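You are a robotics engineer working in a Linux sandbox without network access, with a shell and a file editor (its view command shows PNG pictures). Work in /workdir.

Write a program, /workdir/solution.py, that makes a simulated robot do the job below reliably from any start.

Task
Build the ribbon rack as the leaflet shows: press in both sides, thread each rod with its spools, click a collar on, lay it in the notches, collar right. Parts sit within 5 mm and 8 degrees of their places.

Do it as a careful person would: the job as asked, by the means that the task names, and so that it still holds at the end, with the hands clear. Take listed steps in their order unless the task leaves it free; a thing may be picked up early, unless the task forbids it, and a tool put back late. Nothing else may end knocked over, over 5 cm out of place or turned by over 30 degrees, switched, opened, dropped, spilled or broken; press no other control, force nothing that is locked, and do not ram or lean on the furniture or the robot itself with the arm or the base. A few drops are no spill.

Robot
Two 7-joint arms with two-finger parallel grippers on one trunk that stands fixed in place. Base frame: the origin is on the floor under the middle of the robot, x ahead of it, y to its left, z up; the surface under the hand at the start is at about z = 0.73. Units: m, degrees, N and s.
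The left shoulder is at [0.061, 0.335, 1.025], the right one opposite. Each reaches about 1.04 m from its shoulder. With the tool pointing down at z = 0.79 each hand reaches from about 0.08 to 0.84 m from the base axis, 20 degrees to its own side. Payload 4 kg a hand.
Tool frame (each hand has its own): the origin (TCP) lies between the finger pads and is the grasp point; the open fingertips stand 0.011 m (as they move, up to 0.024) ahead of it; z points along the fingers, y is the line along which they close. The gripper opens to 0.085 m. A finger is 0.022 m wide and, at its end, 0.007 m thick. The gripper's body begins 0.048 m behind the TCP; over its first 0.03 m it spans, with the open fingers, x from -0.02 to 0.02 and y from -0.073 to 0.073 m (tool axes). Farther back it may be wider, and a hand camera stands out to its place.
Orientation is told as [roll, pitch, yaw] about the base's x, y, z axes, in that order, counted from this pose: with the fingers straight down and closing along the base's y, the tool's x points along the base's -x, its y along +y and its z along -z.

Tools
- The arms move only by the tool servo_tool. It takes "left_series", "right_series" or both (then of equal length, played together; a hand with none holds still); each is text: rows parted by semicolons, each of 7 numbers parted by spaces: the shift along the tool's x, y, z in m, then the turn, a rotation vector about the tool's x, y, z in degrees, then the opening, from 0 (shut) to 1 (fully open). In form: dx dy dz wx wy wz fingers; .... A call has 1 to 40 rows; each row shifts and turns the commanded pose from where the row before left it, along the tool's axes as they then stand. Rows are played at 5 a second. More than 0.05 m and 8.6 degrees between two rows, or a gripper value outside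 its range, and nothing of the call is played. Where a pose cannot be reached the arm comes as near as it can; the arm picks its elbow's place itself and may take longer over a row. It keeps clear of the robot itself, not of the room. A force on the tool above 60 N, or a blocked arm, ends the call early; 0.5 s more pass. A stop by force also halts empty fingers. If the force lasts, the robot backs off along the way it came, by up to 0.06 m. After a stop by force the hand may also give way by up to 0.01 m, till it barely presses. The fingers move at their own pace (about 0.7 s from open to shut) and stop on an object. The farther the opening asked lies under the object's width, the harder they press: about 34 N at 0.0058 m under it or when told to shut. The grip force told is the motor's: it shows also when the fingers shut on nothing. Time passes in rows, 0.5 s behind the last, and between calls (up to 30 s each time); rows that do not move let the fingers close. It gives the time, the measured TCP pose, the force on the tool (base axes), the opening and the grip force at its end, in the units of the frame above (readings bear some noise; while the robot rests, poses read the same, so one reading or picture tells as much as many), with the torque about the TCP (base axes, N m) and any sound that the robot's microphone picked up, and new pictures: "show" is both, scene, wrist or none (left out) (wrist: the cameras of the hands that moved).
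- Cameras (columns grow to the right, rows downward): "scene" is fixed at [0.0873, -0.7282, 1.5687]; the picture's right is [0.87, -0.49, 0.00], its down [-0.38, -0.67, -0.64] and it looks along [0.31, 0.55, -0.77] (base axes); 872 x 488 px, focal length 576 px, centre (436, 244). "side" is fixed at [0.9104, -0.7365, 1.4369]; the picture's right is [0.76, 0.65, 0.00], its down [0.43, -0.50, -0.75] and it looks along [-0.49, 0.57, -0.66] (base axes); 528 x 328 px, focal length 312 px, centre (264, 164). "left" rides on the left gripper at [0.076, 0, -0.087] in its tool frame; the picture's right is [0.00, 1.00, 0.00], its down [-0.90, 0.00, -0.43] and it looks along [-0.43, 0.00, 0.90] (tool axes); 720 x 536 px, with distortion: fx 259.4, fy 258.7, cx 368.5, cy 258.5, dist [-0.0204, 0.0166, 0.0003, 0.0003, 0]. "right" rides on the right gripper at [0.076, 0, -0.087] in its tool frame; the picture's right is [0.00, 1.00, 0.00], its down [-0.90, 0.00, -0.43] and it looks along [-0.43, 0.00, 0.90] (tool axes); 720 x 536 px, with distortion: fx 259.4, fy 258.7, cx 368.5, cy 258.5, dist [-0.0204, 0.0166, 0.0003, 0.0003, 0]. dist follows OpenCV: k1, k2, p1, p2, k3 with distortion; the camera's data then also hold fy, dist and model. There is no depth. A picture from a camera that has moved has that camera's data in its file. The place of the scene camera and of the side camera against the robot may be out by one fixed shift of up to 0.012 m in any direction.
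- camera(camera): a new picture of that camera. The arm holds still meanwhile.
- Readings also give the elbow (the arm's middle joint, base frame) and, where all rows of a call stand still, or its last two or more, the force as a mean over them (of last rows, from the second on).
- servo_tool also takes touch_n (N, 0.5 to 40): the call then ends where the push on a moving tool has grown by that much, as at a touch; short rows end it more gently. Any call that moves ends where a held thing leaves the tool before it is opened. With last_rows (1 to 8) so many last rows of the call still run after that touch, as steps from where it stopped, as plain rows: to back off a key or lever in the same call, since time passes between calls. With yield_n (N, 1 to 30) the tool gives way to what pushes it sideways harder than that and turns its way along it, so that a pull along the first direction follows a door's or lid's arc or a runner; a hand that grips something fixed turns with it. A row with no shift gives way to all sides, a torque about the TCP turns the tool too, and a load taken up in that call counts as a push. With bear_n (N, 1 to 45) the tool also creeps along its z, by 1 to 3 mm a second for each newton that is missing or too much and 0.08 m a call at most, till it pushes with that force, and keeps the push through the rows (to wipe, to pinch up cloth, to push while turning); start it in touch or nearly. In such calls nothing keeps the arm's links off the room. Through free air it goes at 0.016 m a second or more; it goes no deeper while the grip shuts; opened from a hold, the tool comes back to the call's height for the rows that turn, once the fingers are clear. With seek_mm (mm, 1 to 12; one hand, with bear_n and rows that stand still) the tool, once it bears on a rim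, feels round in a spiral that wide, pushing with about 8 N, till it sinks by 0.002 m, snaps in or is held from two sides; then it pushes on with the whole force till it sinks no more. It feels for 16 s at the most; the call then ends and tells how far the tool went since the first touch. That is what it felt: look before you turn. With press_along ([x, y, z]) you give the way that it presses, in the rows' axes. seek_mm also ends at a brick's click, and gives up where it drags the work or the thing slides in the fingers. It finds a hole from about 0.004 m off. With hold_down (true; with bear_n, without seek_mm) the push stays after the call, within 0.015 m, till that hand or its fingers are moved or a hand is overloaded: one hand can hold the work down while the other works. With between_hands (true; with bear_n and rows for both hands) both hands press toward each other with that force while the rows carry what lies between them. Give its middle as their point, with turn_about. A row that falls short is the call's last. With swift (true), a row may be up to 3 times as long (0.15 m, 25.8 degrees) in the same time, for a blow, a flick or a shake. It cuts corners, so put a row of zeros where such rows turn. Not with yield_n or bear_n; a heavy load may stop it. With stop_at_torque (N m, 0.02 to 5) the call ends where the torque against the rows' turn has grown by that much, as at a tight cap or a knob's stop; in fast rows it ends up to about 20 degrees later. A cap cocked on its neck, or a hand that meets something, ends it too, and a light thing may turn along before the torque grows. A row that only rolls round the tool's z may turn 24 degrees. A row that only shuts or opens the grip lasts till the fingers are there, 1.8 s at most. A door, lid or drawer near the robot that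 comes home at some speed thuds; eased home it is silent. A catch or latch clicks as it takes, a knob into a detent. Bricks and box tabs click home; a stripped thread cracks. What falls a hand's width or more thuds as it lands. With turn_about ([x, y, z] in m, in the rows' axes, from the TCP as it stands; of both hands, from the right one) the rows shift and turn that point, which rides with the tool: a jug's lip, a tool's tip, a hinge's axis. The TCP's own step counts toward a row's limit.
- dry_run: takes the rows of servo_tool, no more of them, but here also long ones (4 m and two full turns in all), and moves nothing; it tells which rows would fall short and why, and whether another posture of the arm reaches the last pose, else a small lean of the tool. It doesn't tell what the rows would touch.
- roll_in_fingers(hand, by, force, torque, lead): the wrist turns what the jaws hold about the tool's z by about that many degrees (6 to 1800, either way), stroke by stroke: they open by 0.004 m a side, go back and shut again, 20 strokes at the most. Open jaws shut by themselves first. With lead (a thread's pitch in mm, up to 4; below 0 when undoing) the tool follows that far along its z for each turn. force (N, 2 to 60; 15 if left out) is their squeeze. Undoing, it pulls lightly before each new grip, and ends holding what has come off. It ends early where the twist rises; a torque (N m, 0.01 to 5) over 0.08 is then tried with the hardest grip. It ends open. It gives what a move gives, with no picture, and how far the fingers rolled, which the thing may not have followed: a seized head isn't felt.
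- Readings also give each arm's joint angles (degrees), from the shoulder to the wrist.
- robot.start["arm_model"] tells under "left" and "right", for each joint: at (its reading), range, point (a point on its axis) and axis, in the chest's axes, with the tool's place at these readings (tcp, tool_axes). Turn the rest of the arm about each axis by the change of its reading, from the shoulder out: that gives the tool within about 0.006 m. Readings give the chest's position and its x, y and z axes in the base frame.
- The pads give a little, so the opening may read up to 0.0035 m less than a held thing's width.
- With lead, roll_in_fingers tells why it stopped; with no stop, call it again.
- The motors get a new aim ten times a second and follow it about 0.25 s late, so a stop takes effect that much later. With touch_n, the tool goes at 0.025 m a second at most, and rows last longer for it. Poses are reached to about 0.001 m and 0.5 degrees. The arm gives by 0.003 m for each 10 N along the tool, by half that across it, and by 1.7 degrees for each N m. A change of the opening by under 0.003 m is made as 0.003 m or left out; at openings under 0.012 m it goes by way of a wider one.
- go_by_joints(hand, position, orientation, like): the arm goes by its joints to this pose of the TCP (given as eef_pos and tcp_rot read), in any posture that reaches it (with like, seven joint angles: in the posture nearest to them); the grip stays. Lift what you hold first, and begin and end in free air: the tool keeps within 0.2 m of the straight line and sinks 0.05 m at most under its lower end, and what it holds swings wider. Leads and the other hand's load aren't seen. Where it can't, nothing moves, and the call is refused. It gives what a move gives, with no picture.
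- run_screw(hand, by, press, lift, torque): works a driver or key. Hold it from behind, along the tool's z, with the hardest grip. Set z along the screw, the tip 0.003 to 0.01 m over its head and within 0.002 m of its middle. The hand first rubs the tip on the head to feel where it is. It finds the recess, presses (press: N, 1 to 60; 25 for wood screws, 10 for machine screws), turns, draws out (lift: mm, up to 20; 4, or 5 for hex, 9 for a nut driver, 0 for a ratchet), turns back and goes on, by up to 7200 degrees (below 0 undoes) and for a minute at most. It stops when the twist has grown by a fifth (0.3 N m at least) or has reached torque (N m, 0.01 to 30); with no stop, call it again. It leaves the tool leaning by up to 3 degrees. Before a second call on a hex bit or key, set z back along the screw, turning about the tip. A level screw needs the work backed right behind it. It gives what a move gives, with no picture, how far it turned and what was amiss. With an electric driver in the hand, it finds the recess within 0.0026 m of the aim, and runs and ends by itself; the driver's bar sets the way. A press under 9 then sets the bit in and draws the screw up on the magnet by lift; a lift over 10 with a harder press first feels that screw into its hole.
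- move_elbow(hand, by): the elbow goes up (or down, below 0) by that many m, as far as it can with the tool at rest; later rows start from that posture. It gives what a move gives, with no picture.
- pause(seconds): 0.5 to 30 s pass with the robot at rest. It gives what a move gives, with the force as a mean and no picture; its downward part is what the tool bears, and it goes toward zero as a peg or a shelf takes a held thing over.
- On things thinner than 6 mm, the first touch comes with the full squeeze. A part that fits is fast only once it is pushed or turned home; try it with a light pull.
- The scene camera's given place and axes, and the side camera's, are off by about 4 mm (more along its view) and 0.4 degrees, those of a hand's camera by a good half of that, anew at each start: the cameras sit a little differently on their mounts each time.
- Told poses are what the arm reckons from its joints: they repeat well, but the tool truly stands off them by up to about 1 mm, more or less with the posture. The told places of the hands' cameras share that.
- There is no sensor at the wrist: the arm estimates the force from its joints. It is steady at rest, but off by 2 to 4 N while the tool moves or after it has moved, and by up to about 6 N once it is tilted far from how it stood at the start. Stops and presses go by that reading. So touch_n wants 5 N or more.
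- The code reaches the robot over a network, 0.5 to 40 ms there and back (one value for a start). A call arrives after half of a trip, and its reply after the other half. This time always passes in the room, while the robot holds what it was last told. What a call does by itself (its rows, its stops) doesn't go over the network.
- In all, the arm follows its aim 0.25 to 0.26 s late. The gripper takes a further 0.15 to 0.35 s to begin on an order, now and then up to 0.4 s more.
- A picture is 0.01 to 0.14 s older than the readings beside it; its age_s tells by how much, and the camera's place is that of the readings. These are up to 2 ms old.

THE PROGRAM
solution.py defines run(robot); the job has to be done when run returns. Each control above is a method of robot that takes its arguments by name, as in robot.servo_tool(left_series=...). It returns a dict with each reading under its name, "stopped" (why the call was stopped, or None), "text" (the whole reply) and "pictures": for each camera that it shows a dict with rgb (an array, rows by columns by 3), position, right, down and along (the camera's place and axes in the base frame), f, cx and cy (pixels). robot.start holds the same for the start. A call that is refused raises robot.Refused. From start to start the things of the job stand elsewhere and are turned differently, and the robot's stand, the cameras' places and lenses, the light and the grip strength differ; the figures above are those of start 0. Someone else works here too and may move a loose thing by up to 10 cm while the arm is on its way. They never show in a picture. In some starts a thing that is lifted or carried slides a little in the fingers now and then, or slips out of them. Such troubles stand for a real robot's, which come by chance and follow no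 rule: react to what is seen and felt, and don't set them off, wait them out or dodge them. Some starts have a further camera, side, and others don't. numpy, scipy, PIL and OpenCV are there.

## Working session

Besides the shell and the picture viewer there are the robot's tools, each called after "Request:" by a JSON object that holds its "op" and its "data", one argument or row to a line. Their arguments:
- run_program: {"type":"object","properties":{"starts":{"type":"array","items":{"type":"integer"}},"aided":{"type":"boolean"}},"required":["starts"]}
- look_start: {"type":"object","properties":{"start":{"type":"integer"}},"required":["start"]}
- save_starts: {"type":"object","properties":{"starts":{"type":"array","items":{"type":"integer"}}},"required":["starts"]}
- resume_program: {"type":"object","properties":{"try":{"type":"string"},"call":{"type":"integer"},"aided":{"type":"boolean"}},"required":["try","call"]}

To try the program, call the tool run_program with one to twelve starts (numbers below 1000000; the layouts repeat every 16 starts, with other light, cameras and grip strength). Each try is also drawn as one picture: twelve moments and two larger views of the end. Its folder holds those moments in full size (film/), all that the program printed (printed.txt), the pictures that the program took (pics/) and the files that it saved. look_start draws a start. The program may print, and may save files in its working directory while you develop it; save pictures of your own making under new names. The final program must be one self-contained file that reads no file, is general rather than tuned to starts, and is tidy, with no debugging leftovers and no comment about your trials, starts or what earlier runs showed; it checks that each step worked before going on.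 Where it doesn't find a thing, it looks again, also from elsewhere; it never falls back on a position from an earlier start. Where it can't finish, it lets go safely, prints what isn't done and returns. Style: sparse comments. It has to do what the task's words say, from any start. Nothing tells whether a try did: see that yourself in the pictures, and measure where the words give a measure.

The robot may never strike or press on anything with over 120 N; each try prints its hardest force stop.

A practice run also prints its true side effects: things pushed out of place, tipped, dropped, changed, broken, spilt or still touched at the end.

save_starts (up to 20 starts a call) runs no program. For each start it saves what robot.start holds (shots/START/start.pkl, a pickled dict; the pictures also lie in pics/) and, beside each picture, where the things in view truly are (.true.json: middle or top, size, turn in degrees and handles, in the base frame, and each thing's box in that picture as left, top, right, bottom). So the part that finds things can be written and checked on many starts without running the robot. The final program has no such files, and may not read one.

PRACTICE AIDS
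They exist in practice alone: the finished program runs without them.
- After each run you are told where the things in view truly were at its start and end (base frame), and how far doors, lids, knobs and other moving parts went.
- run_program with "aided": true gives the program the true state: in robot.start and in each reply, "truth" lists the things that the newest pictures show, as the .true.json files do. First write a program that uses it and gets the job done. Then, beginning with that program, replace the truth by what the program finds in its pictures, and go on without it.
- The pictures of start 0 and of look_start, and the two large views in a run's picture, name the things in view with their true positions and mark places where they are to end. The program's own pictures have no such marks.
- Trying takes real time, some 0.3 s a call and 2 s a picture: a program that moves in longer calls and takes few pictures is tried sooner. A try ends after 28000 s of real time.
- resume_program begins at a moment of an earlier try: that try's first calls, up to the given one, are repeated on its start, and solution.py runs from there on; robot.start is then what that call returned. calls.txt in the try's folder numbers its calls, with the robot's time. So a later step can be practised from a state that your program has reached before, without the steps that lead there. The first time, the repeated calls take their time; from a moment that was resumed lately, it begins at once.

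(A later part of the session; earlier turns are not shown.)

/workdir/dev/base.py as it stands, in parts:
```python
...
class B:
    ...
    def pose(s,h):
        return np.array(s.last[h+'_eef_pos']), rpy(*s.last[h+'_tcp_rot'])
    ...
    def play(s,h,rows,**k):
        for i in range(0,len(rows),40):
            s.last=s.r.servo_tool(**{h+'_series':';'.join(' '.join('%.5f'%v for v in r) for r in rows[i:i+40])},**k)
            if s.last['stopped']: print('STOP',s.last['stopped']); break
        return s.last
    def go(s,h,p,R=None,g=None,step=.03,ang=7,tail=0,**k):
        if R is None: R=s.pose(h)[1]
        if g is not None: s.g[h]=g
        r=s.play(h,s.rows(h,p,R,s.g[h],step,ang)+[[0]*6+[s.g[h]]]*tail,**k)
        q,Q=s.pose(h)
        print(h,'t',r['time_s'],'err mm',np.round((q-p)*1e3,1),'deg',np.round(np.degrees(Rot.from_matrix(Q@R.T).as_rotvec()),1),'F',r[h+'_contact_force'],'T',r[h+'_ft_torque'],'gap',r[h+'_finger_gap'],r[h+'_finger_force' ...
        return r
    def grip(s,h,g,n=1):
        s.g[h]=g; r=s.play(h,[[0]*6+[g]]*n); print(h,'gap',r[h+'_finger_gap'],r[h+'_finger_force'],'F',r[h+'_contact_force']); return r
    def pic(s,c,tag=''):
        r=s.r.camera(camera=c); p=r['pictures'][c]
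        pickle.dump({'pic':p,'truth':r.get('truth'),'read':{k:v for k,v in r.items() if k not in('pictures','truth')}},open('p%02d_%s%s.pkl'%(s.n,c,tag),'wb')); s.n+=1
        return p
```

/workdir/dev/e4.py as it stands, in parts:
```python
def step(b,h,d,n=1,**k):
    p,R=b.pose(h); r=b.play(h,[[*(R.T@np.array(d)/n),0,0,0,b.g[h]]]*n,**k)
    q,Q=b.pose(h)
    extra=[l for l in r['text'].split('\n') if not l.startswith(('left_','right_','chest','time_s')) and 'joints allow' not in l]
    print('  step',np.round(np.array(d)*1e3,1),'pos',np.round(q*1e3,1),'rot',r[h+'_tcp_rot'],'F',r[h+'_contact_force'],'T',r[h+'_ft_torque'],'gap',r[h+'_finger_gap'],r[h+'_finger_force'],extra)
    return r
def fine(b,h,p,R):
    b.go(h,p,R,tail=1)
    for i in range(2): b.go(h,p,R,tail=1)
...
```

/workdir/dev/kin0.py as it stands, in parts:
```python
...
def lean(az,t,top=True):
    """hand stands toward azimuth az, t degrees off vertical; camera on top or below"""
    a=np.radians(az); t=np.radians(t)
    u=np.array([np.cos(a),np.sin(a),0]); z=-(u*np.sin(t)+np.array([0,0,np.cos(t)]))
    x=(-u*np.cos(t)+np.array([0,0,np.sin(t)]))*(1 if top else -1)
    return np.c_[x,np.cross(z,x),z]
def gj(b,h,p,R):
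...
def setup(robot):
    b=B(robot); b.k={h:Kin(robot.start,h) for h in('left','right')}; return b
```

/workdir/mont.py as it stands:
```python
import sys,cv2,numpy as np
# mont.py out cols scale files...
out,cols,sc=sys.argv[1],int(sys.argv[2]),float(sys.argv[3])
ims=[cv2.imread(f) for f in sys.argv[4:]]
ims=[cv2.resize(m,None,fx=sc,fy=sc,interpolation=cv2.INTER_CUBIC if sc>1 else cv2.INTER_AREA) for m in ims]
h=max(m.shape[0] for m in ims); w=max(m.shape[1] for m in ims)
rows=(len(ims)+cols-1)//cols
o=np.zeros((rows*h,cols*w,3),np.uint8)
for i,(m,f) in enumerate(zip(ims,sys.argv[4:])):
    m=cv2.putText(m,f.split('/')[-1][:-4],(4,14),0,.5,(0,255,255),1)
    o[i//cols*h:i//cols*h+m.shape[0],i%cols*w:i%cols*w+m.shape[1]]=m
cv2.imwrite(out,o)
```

```bash
cd /workdir/runs/005_start4; cut -c1-175 printed.txt | sed -n '3,58p;100,125p'; python3 /workdir/mont.py /workdir/v/m.png 4 0.68 $(ls pics/*_right.png pics/*_left.png| grep -v 000_)
```

```text
right t 15.7 err mm [ 0.3  0.3 -0.4] deg [ 0.   0.1 -0.1] F [-2.0, -0.4, 0.7] T [0.23, -0.36, 0.02] gap 0.0851 0.0 [21.4, 33.4, 3.6, 95.4, 4.6, 37.2, -22.1]
right t 16.7 err mm [-0.7 -0.1  0. ] deg [-0.1  0.1  0.4] F [-1.3, -1.1, 0.6] T [0.35, -0.23, 0.06] gap 0.0851 0.0 [21.2, 33.3, 3.4, 95.6, 4.6, 37.1, -21.5]
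right t 17.6 err mm [0.  0.2 0.3] deg [ 0.4 -0.2 -0.1] F [-0.9, -0.5, 1.1] T [0.15, -0.21, 0.07] gap 0.0851 0.1 [21.1, 33.2, 3.4, 95.9, 4.3, 36.5, -21.8]
right gap 0.0275 0.2 F [-0.9, -0.5, 1.0]
right t 20.9 err mm [ 0.5 -0.4 -0.6] deg [-0.4 -0.2 -0.1] F [-0.5, -0.9, 0.6] T [0.22, -0.16, 0.06] gap 0.0275 0.1 [22.1, 39.7, 4.6, 98.7, 5.0, 27.5, -23.1]
right t 21.8 err mm [-0.1  0.1  1. ] deg [-0.1  0.2 -0.1] F [-0.7, -2.3, -0.5] T [0.44, -0.21, 0.13] gap 0.0275 0.0 [21.6, 39.6, 4.0, 98.4, 4.7, 28.2, -22.7]
right t 22.7 err mm [ 0.3  0.  -0.2] deg [ 0.4 -0.1 -0.1] F [-0.8, -0.1, -0.3] T [0.13, -0.11, 0.04] gap 0.0275 0.0 [21.2, 39.6, 3.7, 98.8, 4.5, 27.3, -22.5]
right gap 0.0099 34.3 F [-1.8, -0.9, 0.9]
  step [0. 0. 5.] pos [ 591.8 -174.3  819. ] rot [-0.3, 15.1, 179.9] F [-2.0, -2.2, -0.7] T [0.35, -0.39, 0.21] gap 0.0099 35.1 []
  step [0. 0. 5.] pos [ 592.4 -173.9  824.5] rot [-0.2, 15.1, 180.0] F [-2.4, -0.4, -0.5] T [0.17, -0.39, 0.13] gap 0.0099 35.2 []
  step [0. 0. 5.] pos [ 592.  -174.2  829. ] rot [-0.2, 15.1, 180.0] F [-1.5, -0.3, 0.7] T [0.07, -0.19, -0.05] gap 0.0099 35.0 []
right t 27.6 err mm [-0.2  0.2  1. ] deg [ 0.2 -0.1  0.1] F [-0.1, -1.1, -0.2] T [0.29, 0.0, 0.13] gap 0.0099 34.6 [21.1, 34.2, 3.5, 96.0, 4.4, 35.5, -21.8]
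right t 29.7 err mm [ 0.6  0.1 -1.2] deg [-0. -0.  0.] F [-0.5, -0.3, 0.1] T [0.08, -0.15, 0.01] gap 0.0099 34.8 [40.8, 44.5, 7.1, 75.6, 5.1, 48.1, -39.3]
right t 30.6 err mm [-0.4  0.5 -0.3] deg [-0. -0.  0.] F [-1.3, -2.5, 0.0] T [0.33, -0.25, 0.11] gap 0.0099 34.9 [40.9, 44.4, 7.2, 75.7, 5.1, 48.1, -39.4]
right t 31.5 err mm [ 0.  -1.   0.4] deg [-0. -0.  0.] F [-1.6, -1.5, 0.5] T [0.34, -0.29, 0.14] gap 0.0099 34.9 [40.8, 44.2, 7.1, 75.8, 5.1, 48.1, -39.2]
right t 32.6 err mm [-0.7  0.5 -0.1] deg [-0. -0.  0.] F [-1.0, 0.3, -0.1] T [0.01, -0.2, 0.04] gap 0.0099 35.1 [41.0, 46.8, 7.3, 77.6, 5.2, 43.9, -39.9]
right t 33.5 err mm [ 0.3 -0.3 -0.5] deg [-0. -0.  0.] F [-1.1, -0.7, 0.1] T [0.12, -0.21, 0.04] gap 0.0099 34.2 [40.9, 46.9, 7.2, 77.5, 5.1, 43.9, -39.8]
right t 34.4 err mm [ 0.4 -0.2  0.5] deg [-0. -0.  0.] F [-1.3, -0.3, 0.1] T [0.08, -0.27, 0.01] gap 0.0099 34.8 [40.9, 46.8, 7.2, 77.5, 5.1, 44.0, -39.8]
  step [ 0.  0. -2.] pos [592.5  12.5 836.2] rot [0.0, 15.0, -180.0] F [-0.1, -0.8, 0.6] T [0.26, -0.02, 0.0] gap 0.0099 35.1 []
  step [ 0.  0. -2.] pos [592.7  12.5 833.6] rot [0.0, 15.0, -180.0] F [-1.1, -1.3, -0.4] T [0.32, -0.19, 0.08] gap 0.0099 35.1 []
  step [ 0.  0. -2.] pos [592.8  12.7 831.5] rot [0.0, 15.0, -180.0] F [-1.4, -2.2, 0.0] T [0.32, -0.19, 0.13] gap 0.0099 35.1 []
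  step [ 0.  0. -2.] pos [592.6  12.8 831.3] rot [0.0, 15.1, -180.0] F [-1.6, -2.7, 2.3] T [0.29, -0.18, 0.1] gap 0.0099 34.6 []
  step [ 0.  0. -2.] pos [592.5  12.7 831.2] rot [0.0, 15.1, -180.0] F [-2.6, -3.6, 5.6] T [0.25, -0.11, 0.18] gap 0.0099 34.6 []
  step [ 0.  0. -2.] pos [592.3  12.5 825.3] rot [0.0, 15.0, -180.0] F [-0.4, -2.4, 1.7] T [0.4, -0.09, 0.12] gap 0.0099 35.1 []
  step [ 0.  0. -2.] pos [592.3  12.4 824. ] rot [0.0, 15.0, -180.0] F [-0.6, -1.3, 1.4] T [0.24, -0.17, 0.11] gap 0.0099 34.8 []
  step [ 0.  0. -2.] pos [592.6  12.6 822.8] rot [0.0, 15.0, -180.0] F [-1.5, -0.7, 1.5] T [0.14, -0.31, 0.1] gap 0.0099 34.8 []
  step [ 0.  0. -2.] pos [592.6  12.6 822.8] rot [0.0, 14.9, -180.0] F [-2.6, -1.5, 5.3] T [0.09, -0.23, 0.11] gap 0.0099 35.4 []
  step [ 0.  0. -2.] pos [592.7  12.6 822.7] rot [0.0, 14.9, -180.0] F [-3.5, -2.1, 8.0] T [0.05, -0.17, 0.12] gap 0.0099 35.0 []
  step [ 0.  0. -2.] pos [592.7  12.7 822.7] rot [0.1, 14.9, -180.0] F [-4.2, -2.6, 9.7] T [0.02, -0.16, 0.1] gap 0.0099 34.7 []
  step [ 0.  0. -2.] pos [592.7  12.7 822.6] rot [0.1, 14.9, -180.0] F [-5.1, -3.2, 12.6] T [-0.01, -0.11, 0.11] gap 0.0099 34.9 []
  step [ 0.  0. -2.] pos [593.1  12.8 822.3] rot [0.1, 15.0, -180.0] F [-5.4, -3.7, 15.5] T [-0.05, -0.06, 0.15] gap 0.0099 34.8 []
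  step [ 0.  0. -2.] pos [593.1  12.9 822.3] rot [0.1, 15.1, -180.0] F [-7.2, -4.7, 18.9] T [-0.1, -0.09, 0.15] gap 0.0099 35.0 []
right t 45.0 err mm [0. 0. 0.] deg [-0.1 -0.1 -0. ] F [-7.3, -4.7, 18.9] T [-0.09, -0.11, 0.14] gap 0.0099 34.4 [41.1, 48.2, 7.4, 77.9, 5.2, 42.2, -40.2]
  step [0. 0. 3.] pos [592.8  13.  822.4] rot [0.1, 15.1, -180.0] F [-5.7, -3.8, 14.6] T [-0.05, -0.16, 0.14] gap 0.0099 35.1 []
  step [0. 0. 3.] pos [592.8  13.  822.5] rot [0.1, 15.1, -180.0] F [-4.3, -2.9, 10.5] T [0.01, -0.16, 0.17] gap 0.0099 35.0 []
  step [0. 0. 3.] pos [592.9  12.9 822.5] rot [0.0, 15.0, -180.0] F [-2.7, -1.7, 6.0] T [0.08, -0.25, 0.14] gap 0.0099 35.1 []
  step [0. 0. 3.] pos [592.8  12.8 822.6] rot [0.0, 15.0, -180.0] F [-1.2, -0.8, 1.8] T [0.14, -0.3, 0.14] gap 0.0099 34.6 []
  step [0. 0. 3.] pos [592.4  12.6 824.6] rot [0.0, 15.0, -180.0] F [-0.9, -1.1, 0.9] T [0.27, -0.13, 0.08] gap 0.0099 34.9 []
  step [0. 0. 3.] pos [592.8  12.7 828.3] rot [0.0, 15.0, -180.0] F [-0.7, -1.6, 0.0] T [0.3, -0.12, 0.13] gap 0.0099 34.8 []
right gap 0.0341 0.1 F [-0.8, -1.6, 0.6]
right t 52.2 err mm [ 0.3 -0.2  0.1] deg [-0. -0.  0.] F [-0.5, -0.5, -0.3] T [0.2, -0.21, 0.01] gap 0.0341 0.0 [40.7, 40.6, 7.0, 70.9, 4.9, 56.5, -38.1]
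right t 54.3 err mm [ 0.2 -0.3  0.2] deg [-0.   0.1  0.1] F [-0.9, -2.1, 0.3] T [0.35, -0.2, 0.05] gap 0.0341 0.0 [31.8, 16.0, 7.2, 98.5, 5.5, 52.2, -28.0]
left t 56.6 err mm [-0.2 -1.3  0.4] deg [-0.2 -0.2  0.2] F [-0.4, 0.5, 2.4] T [0.21, 0.21, 0.12] gap 0.0684 0.1 [-26.3, 28.8, -21.1, 128.8, -72.1, 26.7, 135.5]
left t 58.4 err mm [-0.2  0.5  0.3] deg [-0.2  0.2  0.1] F [1.7, 2.0, 2.5] T [0.12, 0.39, -0.16] gap 0.0684 0.1 [-14.2, 45.6, -5.0, 130.8, -105.3, 33.6, 175.3]
left t 59.3 err mm [ 0.4 -0.4  0.3] deg [ 0.3 -0.   0. ] F [1.5, 2.0, 2.4] T [0.02, 0.29, -0.12] gap 0.0684 0.1 [-12.6, 45.3, -3.4, 131.0, -106.1, 34.4, 175.6]
left t 60.2 err mm [-0.3  0.4 -0.4] deg [ 0.2 -0.1  0. ] F [1.7, 2.0, 2.8] T [0.1, 0.29, -0.15] gap 0.0684 0.2 [-12.7, 45.5, -3.2, 131.2, -106.4, 34.6, 176.0]
left gap 0.0499 20.8 F [1.3, 2.0, 3.1]
left t 64.2 err mm [-0.3 -0.6  0.4] deg [-0.   0.1 -0.3] F [1.5, 2.1, 0.8] T [-0.11, 0.33, -0.15] gap 0.0499 20.7 [-11.4, 18.1, -1.2, 124.9, -61.4, 40.9, 120.1]
left t 65.9 err mm [-0.3  0.  -0.4] deg [ 0.2 -0.2 -0.3] F [0.7, 1.8, 0.8] T [0.02, 0.17, -0.07] gap 0.0499 20.9 [5.1, 20.4, -11.3, 124.8, -73.7, 22.8, 112.4]
left t 66.8 err mm [ 0.6 -0.1  0.3] deg [-0.2  0.1  0.3] F [0.6, 1.6, 0.9] T [0.0, 0.18, -0.05] gap 0.0499 20.5 [4.9, 20.5, -11.3, 124.7, -73.9, 23.1, 112.1]
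left t 67.8 err mm [-0.1  0.5  0. ] deg [ 0.1 -0.1 -0.1] F [0.1, 1.6, 0.8] T [0.03, 0.14, -0.06] gap 0.0499 20.5 [5.0, 20.3, -11.3, 124.8, -73.6, 23.0, 112.2]
left t 68.5 err mm [-0.5  0.4 -0.5] deg [ 0.  -0.1 -0. ] F [0.0, 3.3, 1.8] T [-0.13, 0.13, -0.09] gap 0.0499 20.9 [3.4, 22.7, -13.4, 125.9, -80.2, 21.2, 119.8]
  step [ 0.  0. -8.] pos [469.   86.  896.2] rot [-0.1, 37.9, 119.9] F [-0.4, 1.9, 2.7] T [0.14, 0.27, 0.02] gap 0.0499 20.9 []
  step [ 0.  0. -8.] pos [469.1  85.8 888.4] rot [-0.1, 37.9, 119.9] F [-0.2, 2.6, 1.7] T [-0.06, 0.18, -0.01] gap 0.0499 20.0 []
  step [ 0.  0. -8.] pos [468.8  85.9 880.5] rot [-0.1, 38.0, 119.8] F [-1.2, 2.0, 1.9] T [0.04, -0.01, 0.12] gap 0.0499 20.7 []
  step [ 0.  0. -8.] pos [469.1  85.9 872.7] rot [-0.1, 38.0, 119.9] F [-0.4, 2.0, 2.4] T [0.14, 0.15, 0.04] gap 0.0499 20.9 []
left t 137.9 err mm [ 0.4  0.4 -0.2] deg [ 0.1  0.2 -0.1] F [0.0, 2.0, 2.7] T [0.1, 0.27, -0.03] gap 0.0495 20.7 [11.7, 28.8, -2.9, 128.4, -101.2, 25.4, 142.1]
left gap 0.0636 0.1 F [0.0, 2.1, 2.7]
left t 140.5 err mm [-0.1  0.9  0.7] deg [-0.1 -0.2  0. ] F [-0.8, 2.0, 1.6] T [-0.11, -0.03, -0.03] gap 0.0636 0.0 [12.1, 18.4, -2.1, 124.5, -72.9, 26.9, 110.4]
left t 142.2 err mm [-0.9 -0.4 -0.7] deg [-0.2  0.1  0.3] F [0.3, 1.5, -0.4] T [-0.11, 0.08, 0.02] gap 0.0469 0.0 [37.1, 23.3, 26.1, 103.3, -22.8, 50.8, 60.1]
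left t 144.1 err mm [0.2 0.  0.1] deg [0.2 0.  0.1] F [0.0, 1.7, 1.7] T [-0.17, -0.04, -0.1] gap 0.0469 0.0 [27.0, 40.1, 12.4, 112.1, -35.5, 25.2, 73.8]
left t 144.9 err mm [0.3 0.  0. ] deg [-0.1  0.3 -0.5] F [0.5, 2.2, 1.7] T [-0.31, 0.12, -0.12] gap 0.0469 0.1 [26.1, 40.2, 11.7, 111.9, -35.6, 25.6, 74.6]
left t 145.9 err mm [-0.1 -0.1 -0.2] deg [-0.1 -0.4  0.1] F [1.2, 2.0, 1.9] T [-0.24, 0.22, -0.18] gap 0.0469 0.1 [26.4, 39.9, 11.5, 112.6, -36.0, 24.2, 74.5]
left gap 0.0299 35.1 F [1.1, 1.9, 2.1]
left t 149.6 err mm [ 0.3 -0.7  0.9] deg [ 0.1 -0.2  0.1] F [-0.4, 2.9, 0.5] T [-0.29, -0.04, -0.02] gap 0.0299 35.0 [36.0, 23.0, 24.1, 103.0, -21.2, 50.4, 58.5]
left t 150.9 err mm [-0.2 -0.3 -0.8] deg [-0.1 -0.1  0.2] F [-0.2, 0.5, -0.3] T [0.01, 0.08, -0.02] gap 0.0299 34.8 [44.3, 25.3, 24.1, 102.0, -21.7, 48.4, 50.5]
left t 151.8 err mm [0.5 0.9 0. ] deg [ 0.2  0.4 -0.3] F [0.0, -0.3, -0.1] T [0.15, 0.05, -0.02] gap 0.0299 34.3 [44.0, 25.6, 24.0, 101.3, -21.5, 49.4, 50.8]
left t 152.7 err mm [-0.2  0.   0.1] deg [-0.1 -0.1  0.2] F [0.2, 0.2, 0.2] T [0.07, 0.11, 0.0] gap 0.0299 34.7 [44.3, 25.2, 24.1, 101.9, -21.6, 48.5, 50.4]
  step [ 0.  0. -2.] pos [468.8  86.2 917.9] rot [0.0, 10.1, 120.2] F [0.1, -0.1, 0.3] T [0.15, 0.1, 0.04] gap 0.0299 34.7 []
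  step [ 0.  0. -2.] pos [468.6  86.3 916.2] rot [0.0, 10.1, 120.2] F [0.3, 0.0, 0.4] T [0.06, 0.08, 0.0] gap 0.0299 35.2 []
  step [ 0.  0. -2.] pos [469.1  86.1 914. ] rot [0.0, 10.1, 120.2] F [0.7, 0.1, 0.6] T [-0.01, 0.19, 0.03] gap 0.0299 35.1 []
  step [ 0.  0. -2.] pos [468.9  86.4 912.2] rot [0.0, 10.1, 120.2] F [0.4, 0.8, 0.3] T [-0.06, 0.05, 0.0] gap 0.0299 34.5 []
  step [ 0.  0. -2.] pos [468.8  86.5 909.9] rot [0.0, 10.1, 120.2] F [0.4, 0.3, 0.8] T [0.03, 0.09, 0.01] gap 0.0299 34.9 []
  step [ 0.  0. -2.] pos [469.   86.  907.4] rot [0.0, 10.1, 120.2] F [0.5, 0.5, 0.4] T [-0.01, 0.07, 0.04] gap 0.0299 34.9 []
  step [ 0.  0. -2.] pos [468.9  86.1 906.5] rot [0.0, 10.1, 120.2] F [0.3, 0.3, 0.9] T [0.01, 0.05, 0.09] gap 0.0299 35.1 []
  step [ 0.  0. -2.] pos [468.8  86.4 904. ] rot [0.0, 10.1, 120.2] F [0.1, 0.7, 0.8] T [-0.07, 0.03, 0.07] gap 0.0299 34.5 []
  step [ 0.  0. -2.] pos [469.4  85.9 901.8] rot [0.0, 10.1, 120.2] F [0.5, 1.2, 1.3] T [-0.14, 0.15, 0.0] gap 0.0299 34.3 []
  step [ 0.  0. -2.] pos [469.3  85.7 899.9] rot [0.0, 10.1, 120.2] F [0.6, 1.0, 1.1] T [-0.12, 0.08, 0.02] gap 0.0299 34.7 []
  step [ 0.  0. -2.] pos [469.3  85.8 897.5] rot [0.0, 10.1, 120.2] F [0.7, 0.5, 0.8] T [-0.05, 0.12, 0.05] gap 0.0299 34.8 []
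  step [ 0.  0. -2.] pos [468.9  85.9 896.3] rot [0.0, 10.1, 120.2] F [1.4, 0.2, 1.3] T [-0.02, 0.27, 0.03] gap 0.0299 34.6 []
  step [ 0.  0. -2.] pos [469.3  85.6 894.1] rot [0.0, 10.1, 120.2] F [1.6, 0.6, 1.3] T [-0.06, 0.31, 0.0] gap 0.0299 35.0 []
  step [ 0.  0. -2.] pos [469.   85.9 891.5] rot [0.0, 10.1, 120.2] F [1.4, 0.3, 1.3] T [0.01, 0.24, -0.04] gap 0.0299 34.2 []
```

View /workdir/v/m.png

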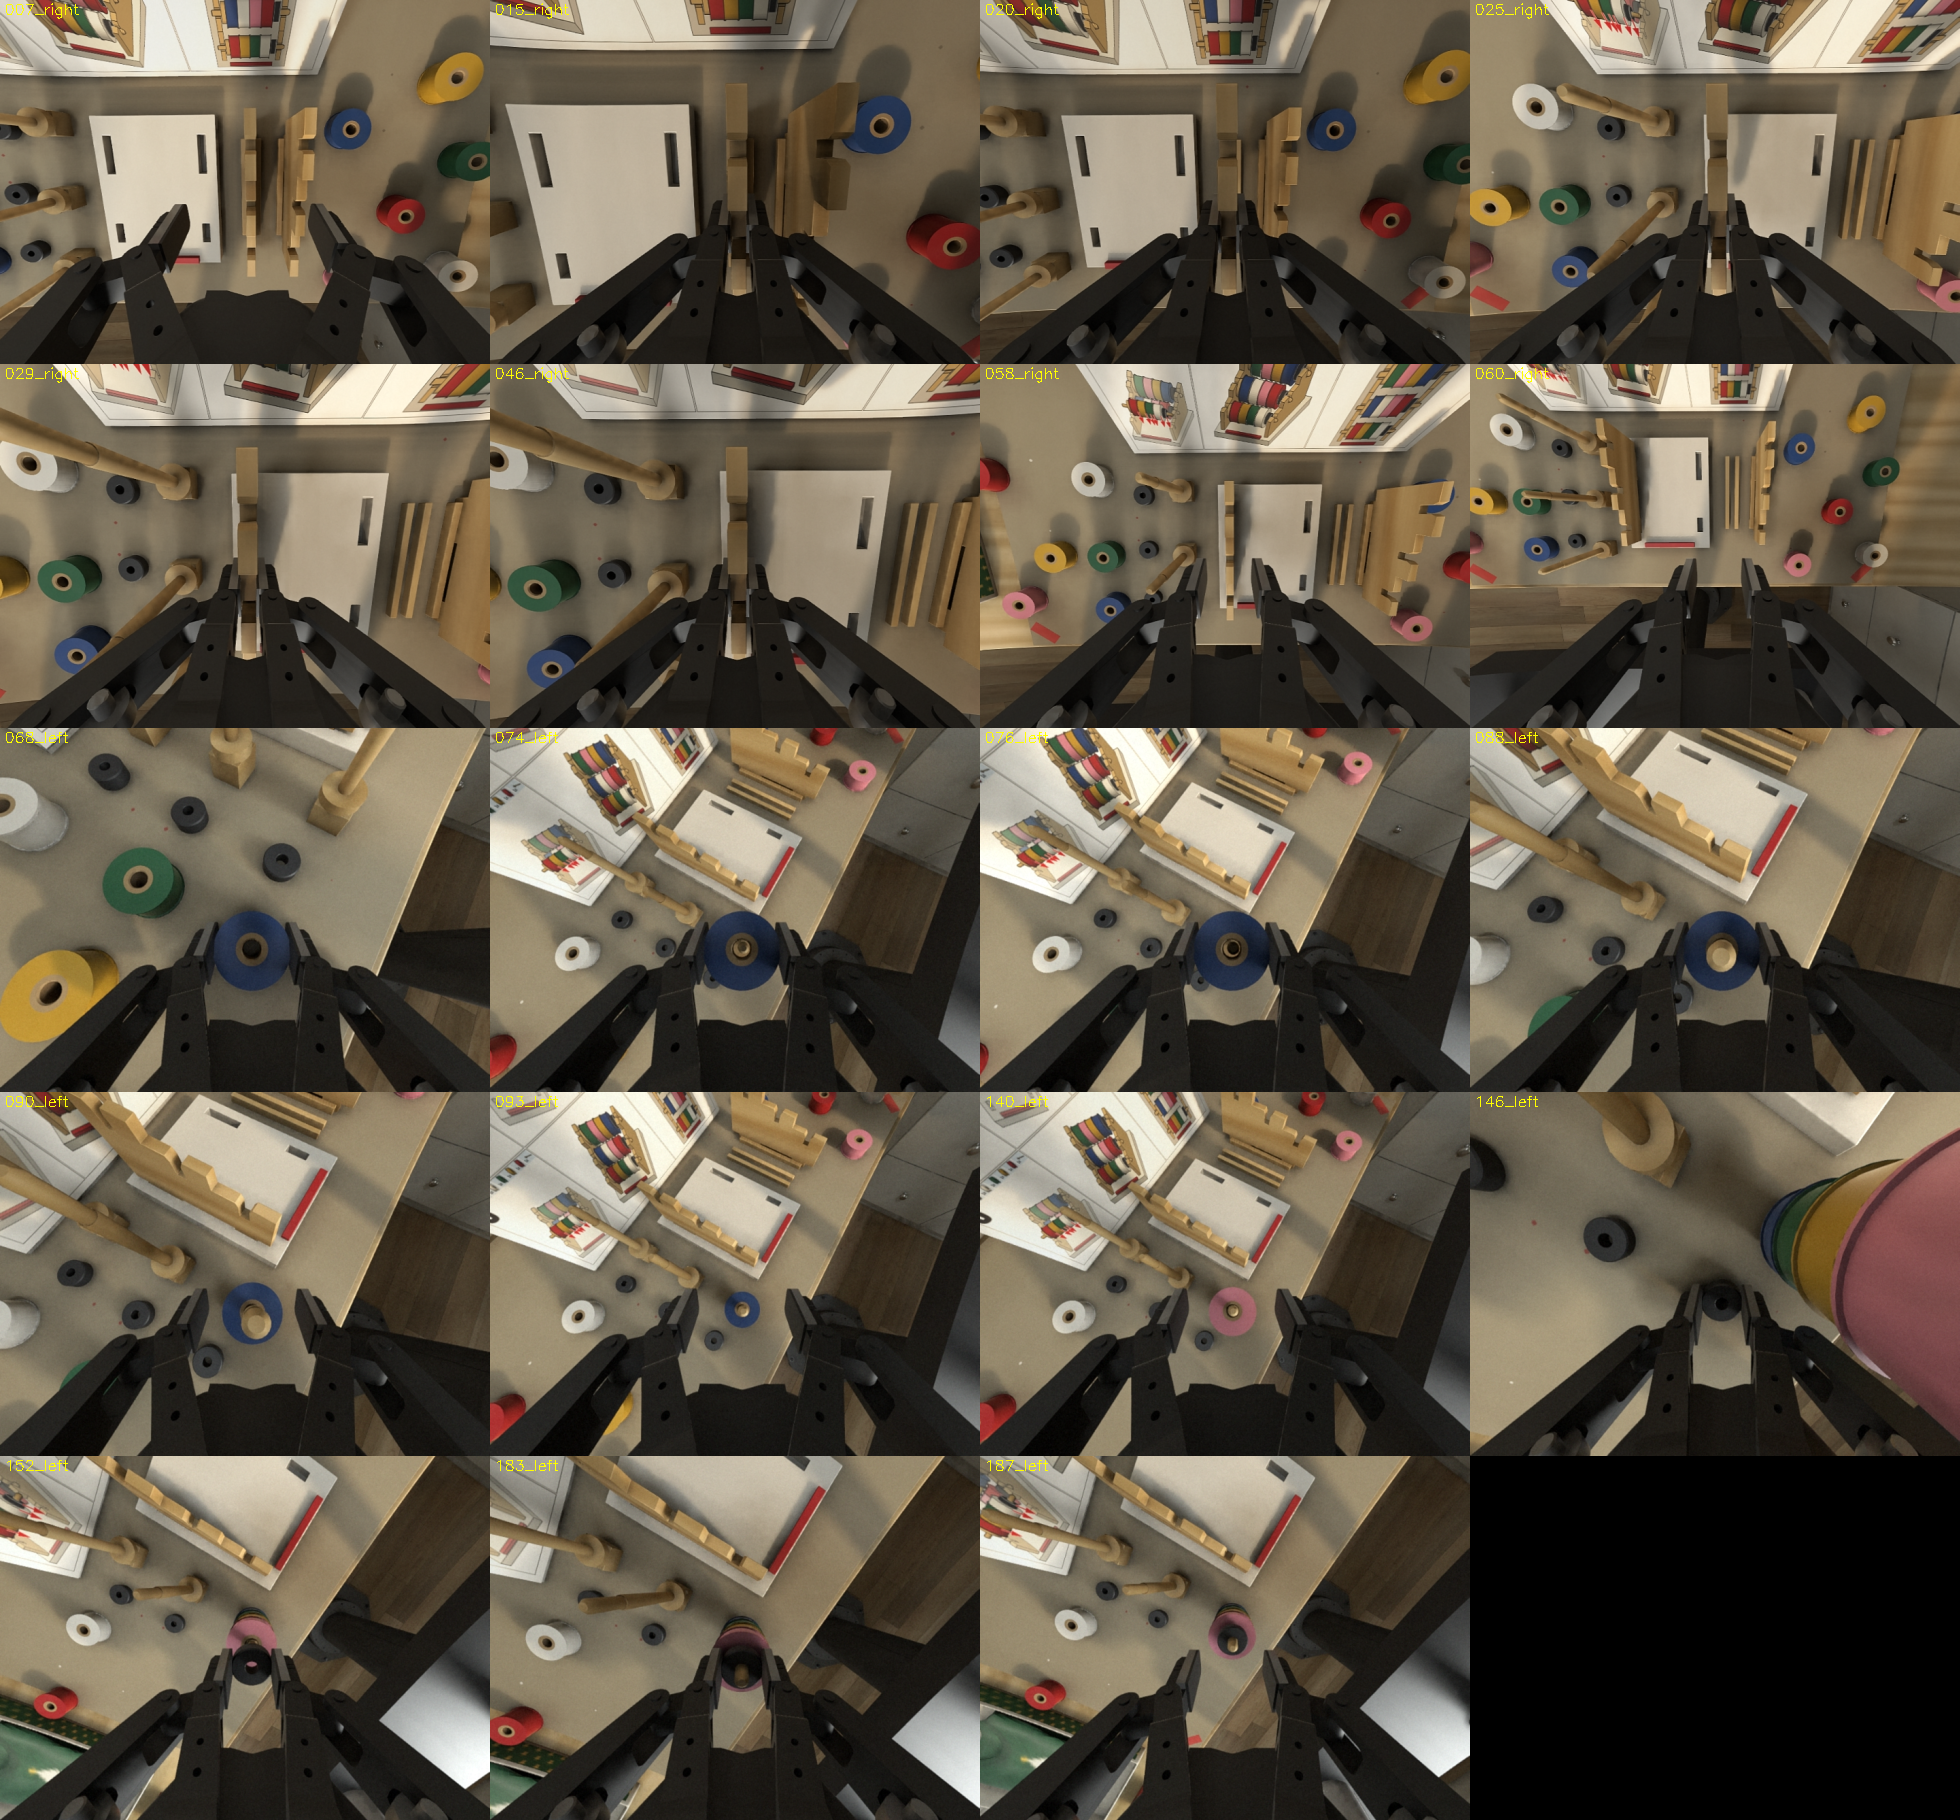

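```bash
cd /workdir; sed -n '1,/^def run/p' dev/e4.py | head -n -1 > dev/e4h.py; cat > dev/e5.py <<'E'
def run(robot):
    b=setup(robot)
    R=lean(180,15); y=-.0488+.0615
    b.go('right',[.592,y,.9],R,g=.33)
    fine(b,'right',[.592,y,.8226],R); b.grip('right',0,4)
    for i in range(14):
        r=step(b,'right',[0,0,-.003])
        if r['right_contact_force'][2]>45 or 'heard' in r['text']: break
    for i in range(14):
        r=step(b,'right',[0,0,.003])
        if r['right_contact_force'][2]<-4: break
    b.grip('right',.4,3)
    b.go('right',[.592,y,.93],R); 
    b.go('right',[.592,-.2138,.93],R,g=.33); b.pic('right')
    fine(b,'right',[.592,-.2138,.815],R); b.grip('right',0,4); b.pic('right')
    y=-.0488-.0615
    b.go('right',[.592,-.2138,.87],R); b.go('right',[.592,y,.87],R);
    fine(b,'right',[.592,y,.837],R)
    p,Q=b.pose('right')
    r=b.play('right',[[0]*7]*10,bear_n=8,seek_mm=3,press_along=[float(v) for v in Q.T@[0,0,-1]]); print(r['text'])
    p,Q=b.pose('right')
    r=b.play('right',[[0]*7]*15,bear_n=40,press_along=[float(v) for v in Q.T@[0,0,-1]]); print(r['text'])
    step(b,'right',[0,0,0]);
    b.grip('right',.4,3); step(b,'right',[0,0,0]);
    b.go('right',[.592,y,.93],R); b.pic('right')
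    b.go('left',[.4,.4,1.1])
    b.go('right',[.42,-.05,1.0],R,g=.8)
    # assembly
    al=60
    G=lean(200,al,False); c=np.array([.4692,.0862,.813])
    gj(b,'right',c-G[:,2]*.07+[0,0,.12],G)
    b.go('right',c-G[:,2]*.07,G); b.pic('right')
    fine(b,'right',c-G[:,2]*.014,G); b.pic('right'); b.grip('right',0,4)
    b.go('right',c-G[:,2]*.014+[0,0,.03],G); b.pic('right')
    b.go('right',c-G[:,2]*.014+[0,0,.15],G); b.pic('scene')
    rel=G.T@np.array([0,0,1.])
    roll=np.radians(25); a=np.radians(al)
    ax=np.array([0,-1.,0]); n=np.array([-np.sin(roll),0,np.cos(roll)])
    z=-(ax*np.cos(a)+n*np.sin(a)); x=-(ax*np.sin(a)-n*np.cos(a))
    L=np.c_[x,np.cross(z,x),z]; print(rel,L.T@ax)
    c=np.array([.5788+.062,-.0488+.0025,.757-.01+.079+.0045])
    b.go('right',c-L[:,2]*.014+[-.08,0,.12],L,ang=5); b.pic('right'); b.pic('scene')
    fine(b,'right',c-L[:,2]*.014+[0,0,.03],L); b.pic('right'); b.pic('scene')
    for i in range(20):
        r=step(b,'right',[0,0,-.002])
        if r['right_contact_force'][2]>9: break
    b.pic('right')
    step(b,'right',[0,0,.003])
    b.grip('right',.68,3); b.pic('right')
    b.go('right',c-L[:,2]*.1,L); b.pic('right'); b.pic('scene')
E
cat dev/base.py dev/kin0.py dev/e4h.py dev/e5.py > solution.py; tail -3 runs/005_start4/calls.txt
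```

```text
160 176.2 s servo_tool
161 176.2 s camera
162 178.5 s servo_tool
```

Request:
{"op": "resume_program", "data": {
  "try": "005_start4",
  "call": 188,
  "aided": true
}}

```text
refused: call: 1 to 162 in that try
```

Request:
{"op": "resume_program", "data": {
  "try": "005_start4",
  "call": 162,
  "aided": true
}}

```text
start 4: the program ran to its end; ended at 290 s after 93 calls; force stops 0; side effects: none; picture: runs/006_start4/film.png
truly, at the start (base frame, m): spool rod middle [0.469, 0.085, 0.815], turned -90.0 degrees; red ribbon spool middle [0.543, -0.385, 0.75], turned 146.0 degrees; gold ribbon spool middle [0.564, 0.305, 0.75], turned -90.0 degrees; green ribbon spool middle [0.617, -0.46, 0.75], turned 85.0 degrees; white ribbon spool middle [0.687, 0.225, 0.75], turned 83.0 degrees; spool rod middle [0.569, 0.085, 0.815], turned -90.0 degrees; blue ribbon spool middle [0.469, 0.22, 0.75], turned -90.0 degrees; white ribbon spool middle [0.454, -0.467, 0.75], turned 38.0 degrees; pink ribbon spool middle [0.481, 0.371, 0.75], turned 67.0 degrees; red ribbon spool middle [0.695, 0.388, 0.75], turned -35.0 degrees; spool rod middle [0.669, 0.085, 0.815], turned -90.0 degrees; green ribbon spool middle [0.564, 0.22, 0.75], turned -90.0 degrees; pink ribbon spool middle [0.434, -0.313, 0.75], turned 121.0 degrees; gold ribbon spool middle [0.716, -0.416, 0.75], turned 141.0 degrees; blue ribbon spool middle [0.659, -0.3, 0.75], turned -90.0 degrees; stepped rack side middle [0.579, -0.175, 0.787], turned -90.0 degrees
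truly, at the end (base frame, m): spool rod middle [0.643, -0.047, 0.829], turned -180.0 degrees; red ribbon spool middle [0.543, -0.385, 0.75], turned 146.0 degrees; gold ribbon spool middle [0.643, -0.057, 0.828], turned -180.0 degrees; green ribbon spool middle [0.617, -0.46, 0.75], turned 85.0 degrees; white ribbon spool middle [0.687, 0.225, 0.75], turned 83.0 degrees; spool rod middle [0.569, 0.085, 0.815], turned -90.0 degrees; blue ribbon spool middle [0.643, -0.012, 0.828], turned -180.0 degrees; white ribbon spool middle [0.454, -0.467, 0.75], turned 38.0 degrees; pink ribbon spool middle [0.643, -0.079, 0.828], turned 0.0 degrees; red ribbon spool middle [0.695, 0.388, 0.75], turned -35.0 degrees; spool rod middle [0.669, 0.085, 0.815], turned -90.0 degrees; green ribbon spool middle [0.643, -0.035, 0.828], turned -180.0 degrees; pink ribbon spool middle [0.434, -0.313, 0.75], turned 121.0 degrees; gold ribbon spool middle [0.716, -0.416, 0.75], turned 141.0 degrees; blue ribbon spool middle [0.659, -0.3, 0.75], turned -90.0 degrees; stepped rack side middle [0.58, 0.014, 0.795], turned -90.0 degrees
 rot [28.2, 27.4, -76.2] F [-0.9, -2.6, -0.4] T [0.3, -0.29, 0.17] gap 0.0499 35.0 []
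  step [ 0.  0. -2.] pos [636.1 -52.9 861.9] rot [28.2, 27.4, -76.2] F [-0.4, -2.9, 0.3] T [0.33, -0.18, 0.21] gap 0.0499 33.9 []
  step [ 0.  0. -2.] pos [636.  -52.9 859.4] rot [28.2, 27.4, -76.2] F [-1.1, -0.8, -1.6] T [0.17, -0.39, 0.11] gap 0.0499 34.6 []
  step [ 0.  0. -2.] pos [636.  -53.  858.1] rot [28.2, 27.4, -76.2] F [-0.5, -2.3, -1.5] T [0.39, -0.4, 0.22] gap 0.0499 34.9 []
  step [ 0.  0. -2.] pos [635.9 -52.5 855.4] rot [28.2, 27.4, -76.2] F [-1.4, -2.4, -0.2] T [0.24, -0.48, 0.24] gap 0.0499 35.1 []
  step [ 0.  0. -2.] pos [636.2 -52.7 853.9] rot [28.2, 27.4, -76.2] F [-2.2, -1.9, 0.4] T [0.13, -0.52, 0.09] gap 0.0499 34.6 []
  step [ 0.  0. -2.] pos [636.4 -52.7 852.3] rot [28.2, 27.4, -76.2] F [-0.9, -2.0, -1.1] T [0.26, -0.42, 0.17] gap 0.0499 34.4 []
  step [ 0.  0. -2.] pos [636.8 -52.5 849.4] rot [28.2, 27.4, -76.2] F [-0.9, -1.6, -1.1] T [0.24, -0.51, 0.08] gap 0.0499 34.1 []
  step [ 0.  0. -2.] pos [636.7 -52.4 848.1] rot [28.2, 27.4, -76.2] F [-1.1, -1.3, 0.0] T [0.06, -0.45, 0.11] gap 0.0499 34.8 []
  step [ 0.  0. -2.] pos [636.8 -52.6 845.7] rot [28.2, 27.4, -76.2] F [0.3, -2.6, -0.4] T [0.3, -0.23, 0.25] gap 0.0499 34.8 []
  step [ 0.  0. -2.] pos [636.7 -52.7 844. ] rot [28.2, 27.4, -76.2] F [-2.2, -1.9, -1.7] T [0.27, -0.55, 0.12] gap 0.0499 34.6 []
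  step [ 0.  0. -2.] pos [636.9 -52.7 842. ] rot [28.2, 27.4, -76.2] F [-1.6, -2.0, -1.7] T [0.3, -0.48, 0.07] gap 0.0499 34.5 []
  step [ 0.  0. -2.] pos [636.8 -52.6 840. ] rot [28.2, 27.4, -76.2] F [-1.4, -1.9, 0.7] T [0.19, -0.32, 0.11] gap 0.0499 34.2 []
  step [ 0.  0. -2.] pos [637.7 -52.7 839.3] rot [28.4, 27.4, -76.1] F [-0.7, -1.9, 2.2] T [0.2, -0.41, 0.08] gap 0.0499 34.4 []
  step [ 0.  0. -2.] pos [637.7 -52.6 839.2] rot [28.5, 27.3, -76.0] F [-0.6, -1.4, 3.0] T [0.19, -0.54, 0.03] gap 0.0499 33.8 []
  step [ 0.  0. -2.] pos [637.7 -52.6 839.1] rot [28.7, 27.2, -76.0] F [-1.2, -2.1, 6.1] T [0.17, -0.56, 0.04] gap 0.0499 34.7 []
  step [ 0.  0. -2.] pos [637.8 -52.4 838.9] rot [28.8, 27.2, -75.9] F [-2.0, -2.5, 8.5] T [0.18, -0.55, 0.02] gap 0.0499 34.8 []
  step [0. 0. 3.] pos [637.8 -52.4 838.9] rot [28.6, 27.3, -76.0] F [-1.0, -2.0, 4.5] T [0.23, -0.55, 0.06] gap 0.0499 34.1 []
right gap 0.0576 0.0 F [-1.7, -2.1, -0.4]
right t 289.9 err mm [-0.1  0.7 -4.1] deg [-0.1  0.1 -0.3] F [-1.6, -2.3, 0.3] T [0.26, -0.54, 0.07] gap 0.0576 0.1 [-20.6, 42.9, -48.9, 103.9, 23.9, 15.0, 64.1]
```

```bash
cd /workdir/runs/006_start4; grep -v "^left_\|^chest\|^right_[jef][oli]" printed.txt | cut -c1-200 | sed -n '4,70p' | grep -v "^right t"; python3 /workdir/mont.py /workdir/v/m.png 3 0.75 $(ls pics/*.png| tail -12)
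```

```text
right gap 0.0099 34.8 F [-0.4, -0.8, 1.1]
  step [ 0.  0. -3.] pos [592.7  12.6 822. ] rot [0.1, 15.4, -179.9] F [-1.8, -1.6, 5.7] T [0.15, -0.12, 0.1] gap 0.0099 35.1 []
  step [ 0.  0. -3.] pos [592.6  12.7 821.9] rot [0.2, 15.4, -179.9] F [-3.6, -2.8, 9.8] T [0.08, -0.04, 0.1] gap 0.0099 35.0 []
  step [ 0.  0. -3.] pos [592.6  12.6 821.9] rot [0.1, 15.5, -179.9] F [-4.1, -3.2, 14.2] T [0.07, 0.01, 0.12] gap 0.0099 34.7 []
  step [ 0.  0. -3.] pos [592.6  12.6 821.8] rot [0.1, 15.5, -179.9] F [-5.8, -4.3, 18.5] T [0.01, 0.05, 0.11] gap 0.0099 34.5 []
  step [ 0.  0. -3.] pos [592.5  12.7 821.7] rot [0.1, 15.7, -179.9] F [-6.8, -4.9, 21.3] T [-0.04, 0.02, 0.09] gap 0.0099 35.3 []
  step [ 0.  0. -3.] pos [592.5  13.  821.6] rot [0.2, 15.9, -179.9] F [-8.6, -6.0, 25.4] T [-0.09, -0.04, 0.09] gap 0.0099 34.3 []
  step [ 0.  0. -3.] pos [592.1  12.5 820.4] rot [-0.1, 15.9, 180.0] F [-12.7, -7.5, 26.7] T [-0.06, -0.42, 0.05] gap 0.0099 34.8 ['heard: snap']
  step [0. 0. 3.] pos [592.2  12.5 820.4] rot [-0.1, 15.8, 180.0] F [-11.5, -7.0, 22.8] T [-0.04, -0.5, 0.03] gap 0.0099 34.8 []
  step [0. 0. 3.] pos [592.3  12.5 820.4] rot [-0.1, 15.8, 180.0] F [-9.9, -6.0, 18.6] T [0.0, -0.55, 0.02] gap 0.0099 34.9 []
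  step [0. 0. 3.] pos [592.3  12.5 820.4] rot [-0.1, 15.8, 180.0] F [-8.3, -5.0, 14.2] T [0.05, -0.62, 0.01] gap 0.0099 34.4 []
  step [0. 0. 3.] pos [592.3  12.5 820.4] rot [0.0, 15.8, 180.0] F [-6.8, -3.9, 9.9] T [0.06, -0.66, 0.01] gap 0.0099 34.9 []
  step [0. 0. 3.] pos [592.4  12.6 820.4] rot [0.0, 15.7, 180.0] F [-5.2, -2.8, 5.4] T [0.09, -0.71, 0.0] gap 0.0099 35.0 []
  step [0. 0. 3.] pos [592.4  12.6 820.4] rot [0.0, 15.7, 180.0] F [-3.6, -1.7, 1.7] T [0.13, -0.75, 0.01] gap 0.0099 34.6 []
  step [0. 0. 3.] pos [591.7  13.4 822.6] rot [-0.4, 15.1, 179.9] F [-1.1, -1.7, -0.1] T [0.49, -0.18, 0.12] gap 0.0099 34.9 []
  step [0. 0. 3.] pos [592.6  12.7 825.8] rot [-0.4, 15.1, 179.9] F [-1.7, -1.1, -2.6] T [0.41, -0.28, 0.09] gap 0.0099 34.2 []
  step [0. 0. 3.] pos [592.   12.6 828.4] rot [0.0, 15.3, -180.0] F [-2.3, -0.9, -3.0] T [0.46, -0.36, 0.14] gap 0.0099 34.2 []
  step [0. 0. 3.] pos [592.5  12.6 831. ] rot [0.0, 15.1, -180.0] F [-1.6, -1.2, -4.0] T [0.53, -0.36, 0.15] gap 0.0099 34.5 []
  step [0. 0. 3.] pos [592.7  12.6 834.3] rot [0.0, 15.1, -180.0] F [-0.7, 0.6, -4.4] T [0.27, -0.22, 0.03] gap 0.0099 35.1 []
right gap 0.0341 0.1 F [-0.8, -0.5, 1.1]
right gap 0.0103 34.8 F [-1.5, -8.9, 1.4]
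time_s: 233.2
right_eef_pos: [0.5944, -0.1084, 0.8218]
right_tcp_rot: [-0.2, 14.8, -179.2]
right_contact_force: [-3.7, -0.6, 8.3]
right_mean force: [-1.65, -1.43, 7.83]
right_ft_torque: [0.13, -0.14, -0.1]
right joints allow a turn about the tool's z of: [200.0, -250.0]
the right tool went since the first touch: [0.0026, 0.002, -0.001]
time_s: 236.7
right_eef_pos: [0.5952, -0.1083, 0.8112]
right_tcp_rot: [-0.3, 16.4, -179.9]
right_contact_force: [-14.6, -5.8, 37.1]
right_mean force: [-14.17, -5.21, 33.29]
right_ft_torque: [0.07, -0.22, 0.15]
right joints allow a turn about the tool's z of: [200.0, -250.0]
heard: snap
  step [0. 0. 0.] pos [ 595.4 -108.3  810.6] rot [-0.3, 16.3, -179.9] F [-14.1, -5.5, 36.1] T [0.04, -0.21, 0.2] gap 0.0099 34.5 []
right gap 0.0341 0.1 F [-1.7, -0.4, 1.4]
  step [0. 0. 0.] pos [ 595.2 -108.8  810.6] rot [-0.1, 16.3, -179.7] F [-1.7, -0.3, 1.4] T [0.2, -0.21, 0.05] gap 0.0341 0.0 []
left t 244.4 err mm [ 1.1 -0.3  0.7] deg [0. 0. 0.] F [-0.8, 0.6, -0.2] T [-0.03, -0.01, 0.04] gap 0.0464 0.1 [12.6, 2.9, 35.5, 94.8, -11.8, 82.0, 84.5]
GJ right dt 5.9 from [50.4, 15.2, 7.0, 99.6, 10.6, 54.7, -49.1] want [ 67.  26.  -6. 128. 111.  49.  30.] got [68.6, 25.7, -3.8, 128.0, 110.7, 48.2, 29.4] err [ 0.6  0.2 -0.1] None fkerr [ 0. -0. -0.]
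right gap 0.0499 34.9 F [-2.9, -0.2, 1.0]
[-0.8660254  0.        -0.5      ] [-8.66025404e-01 -2.77555756e-17 -5.00000000e-01]
```

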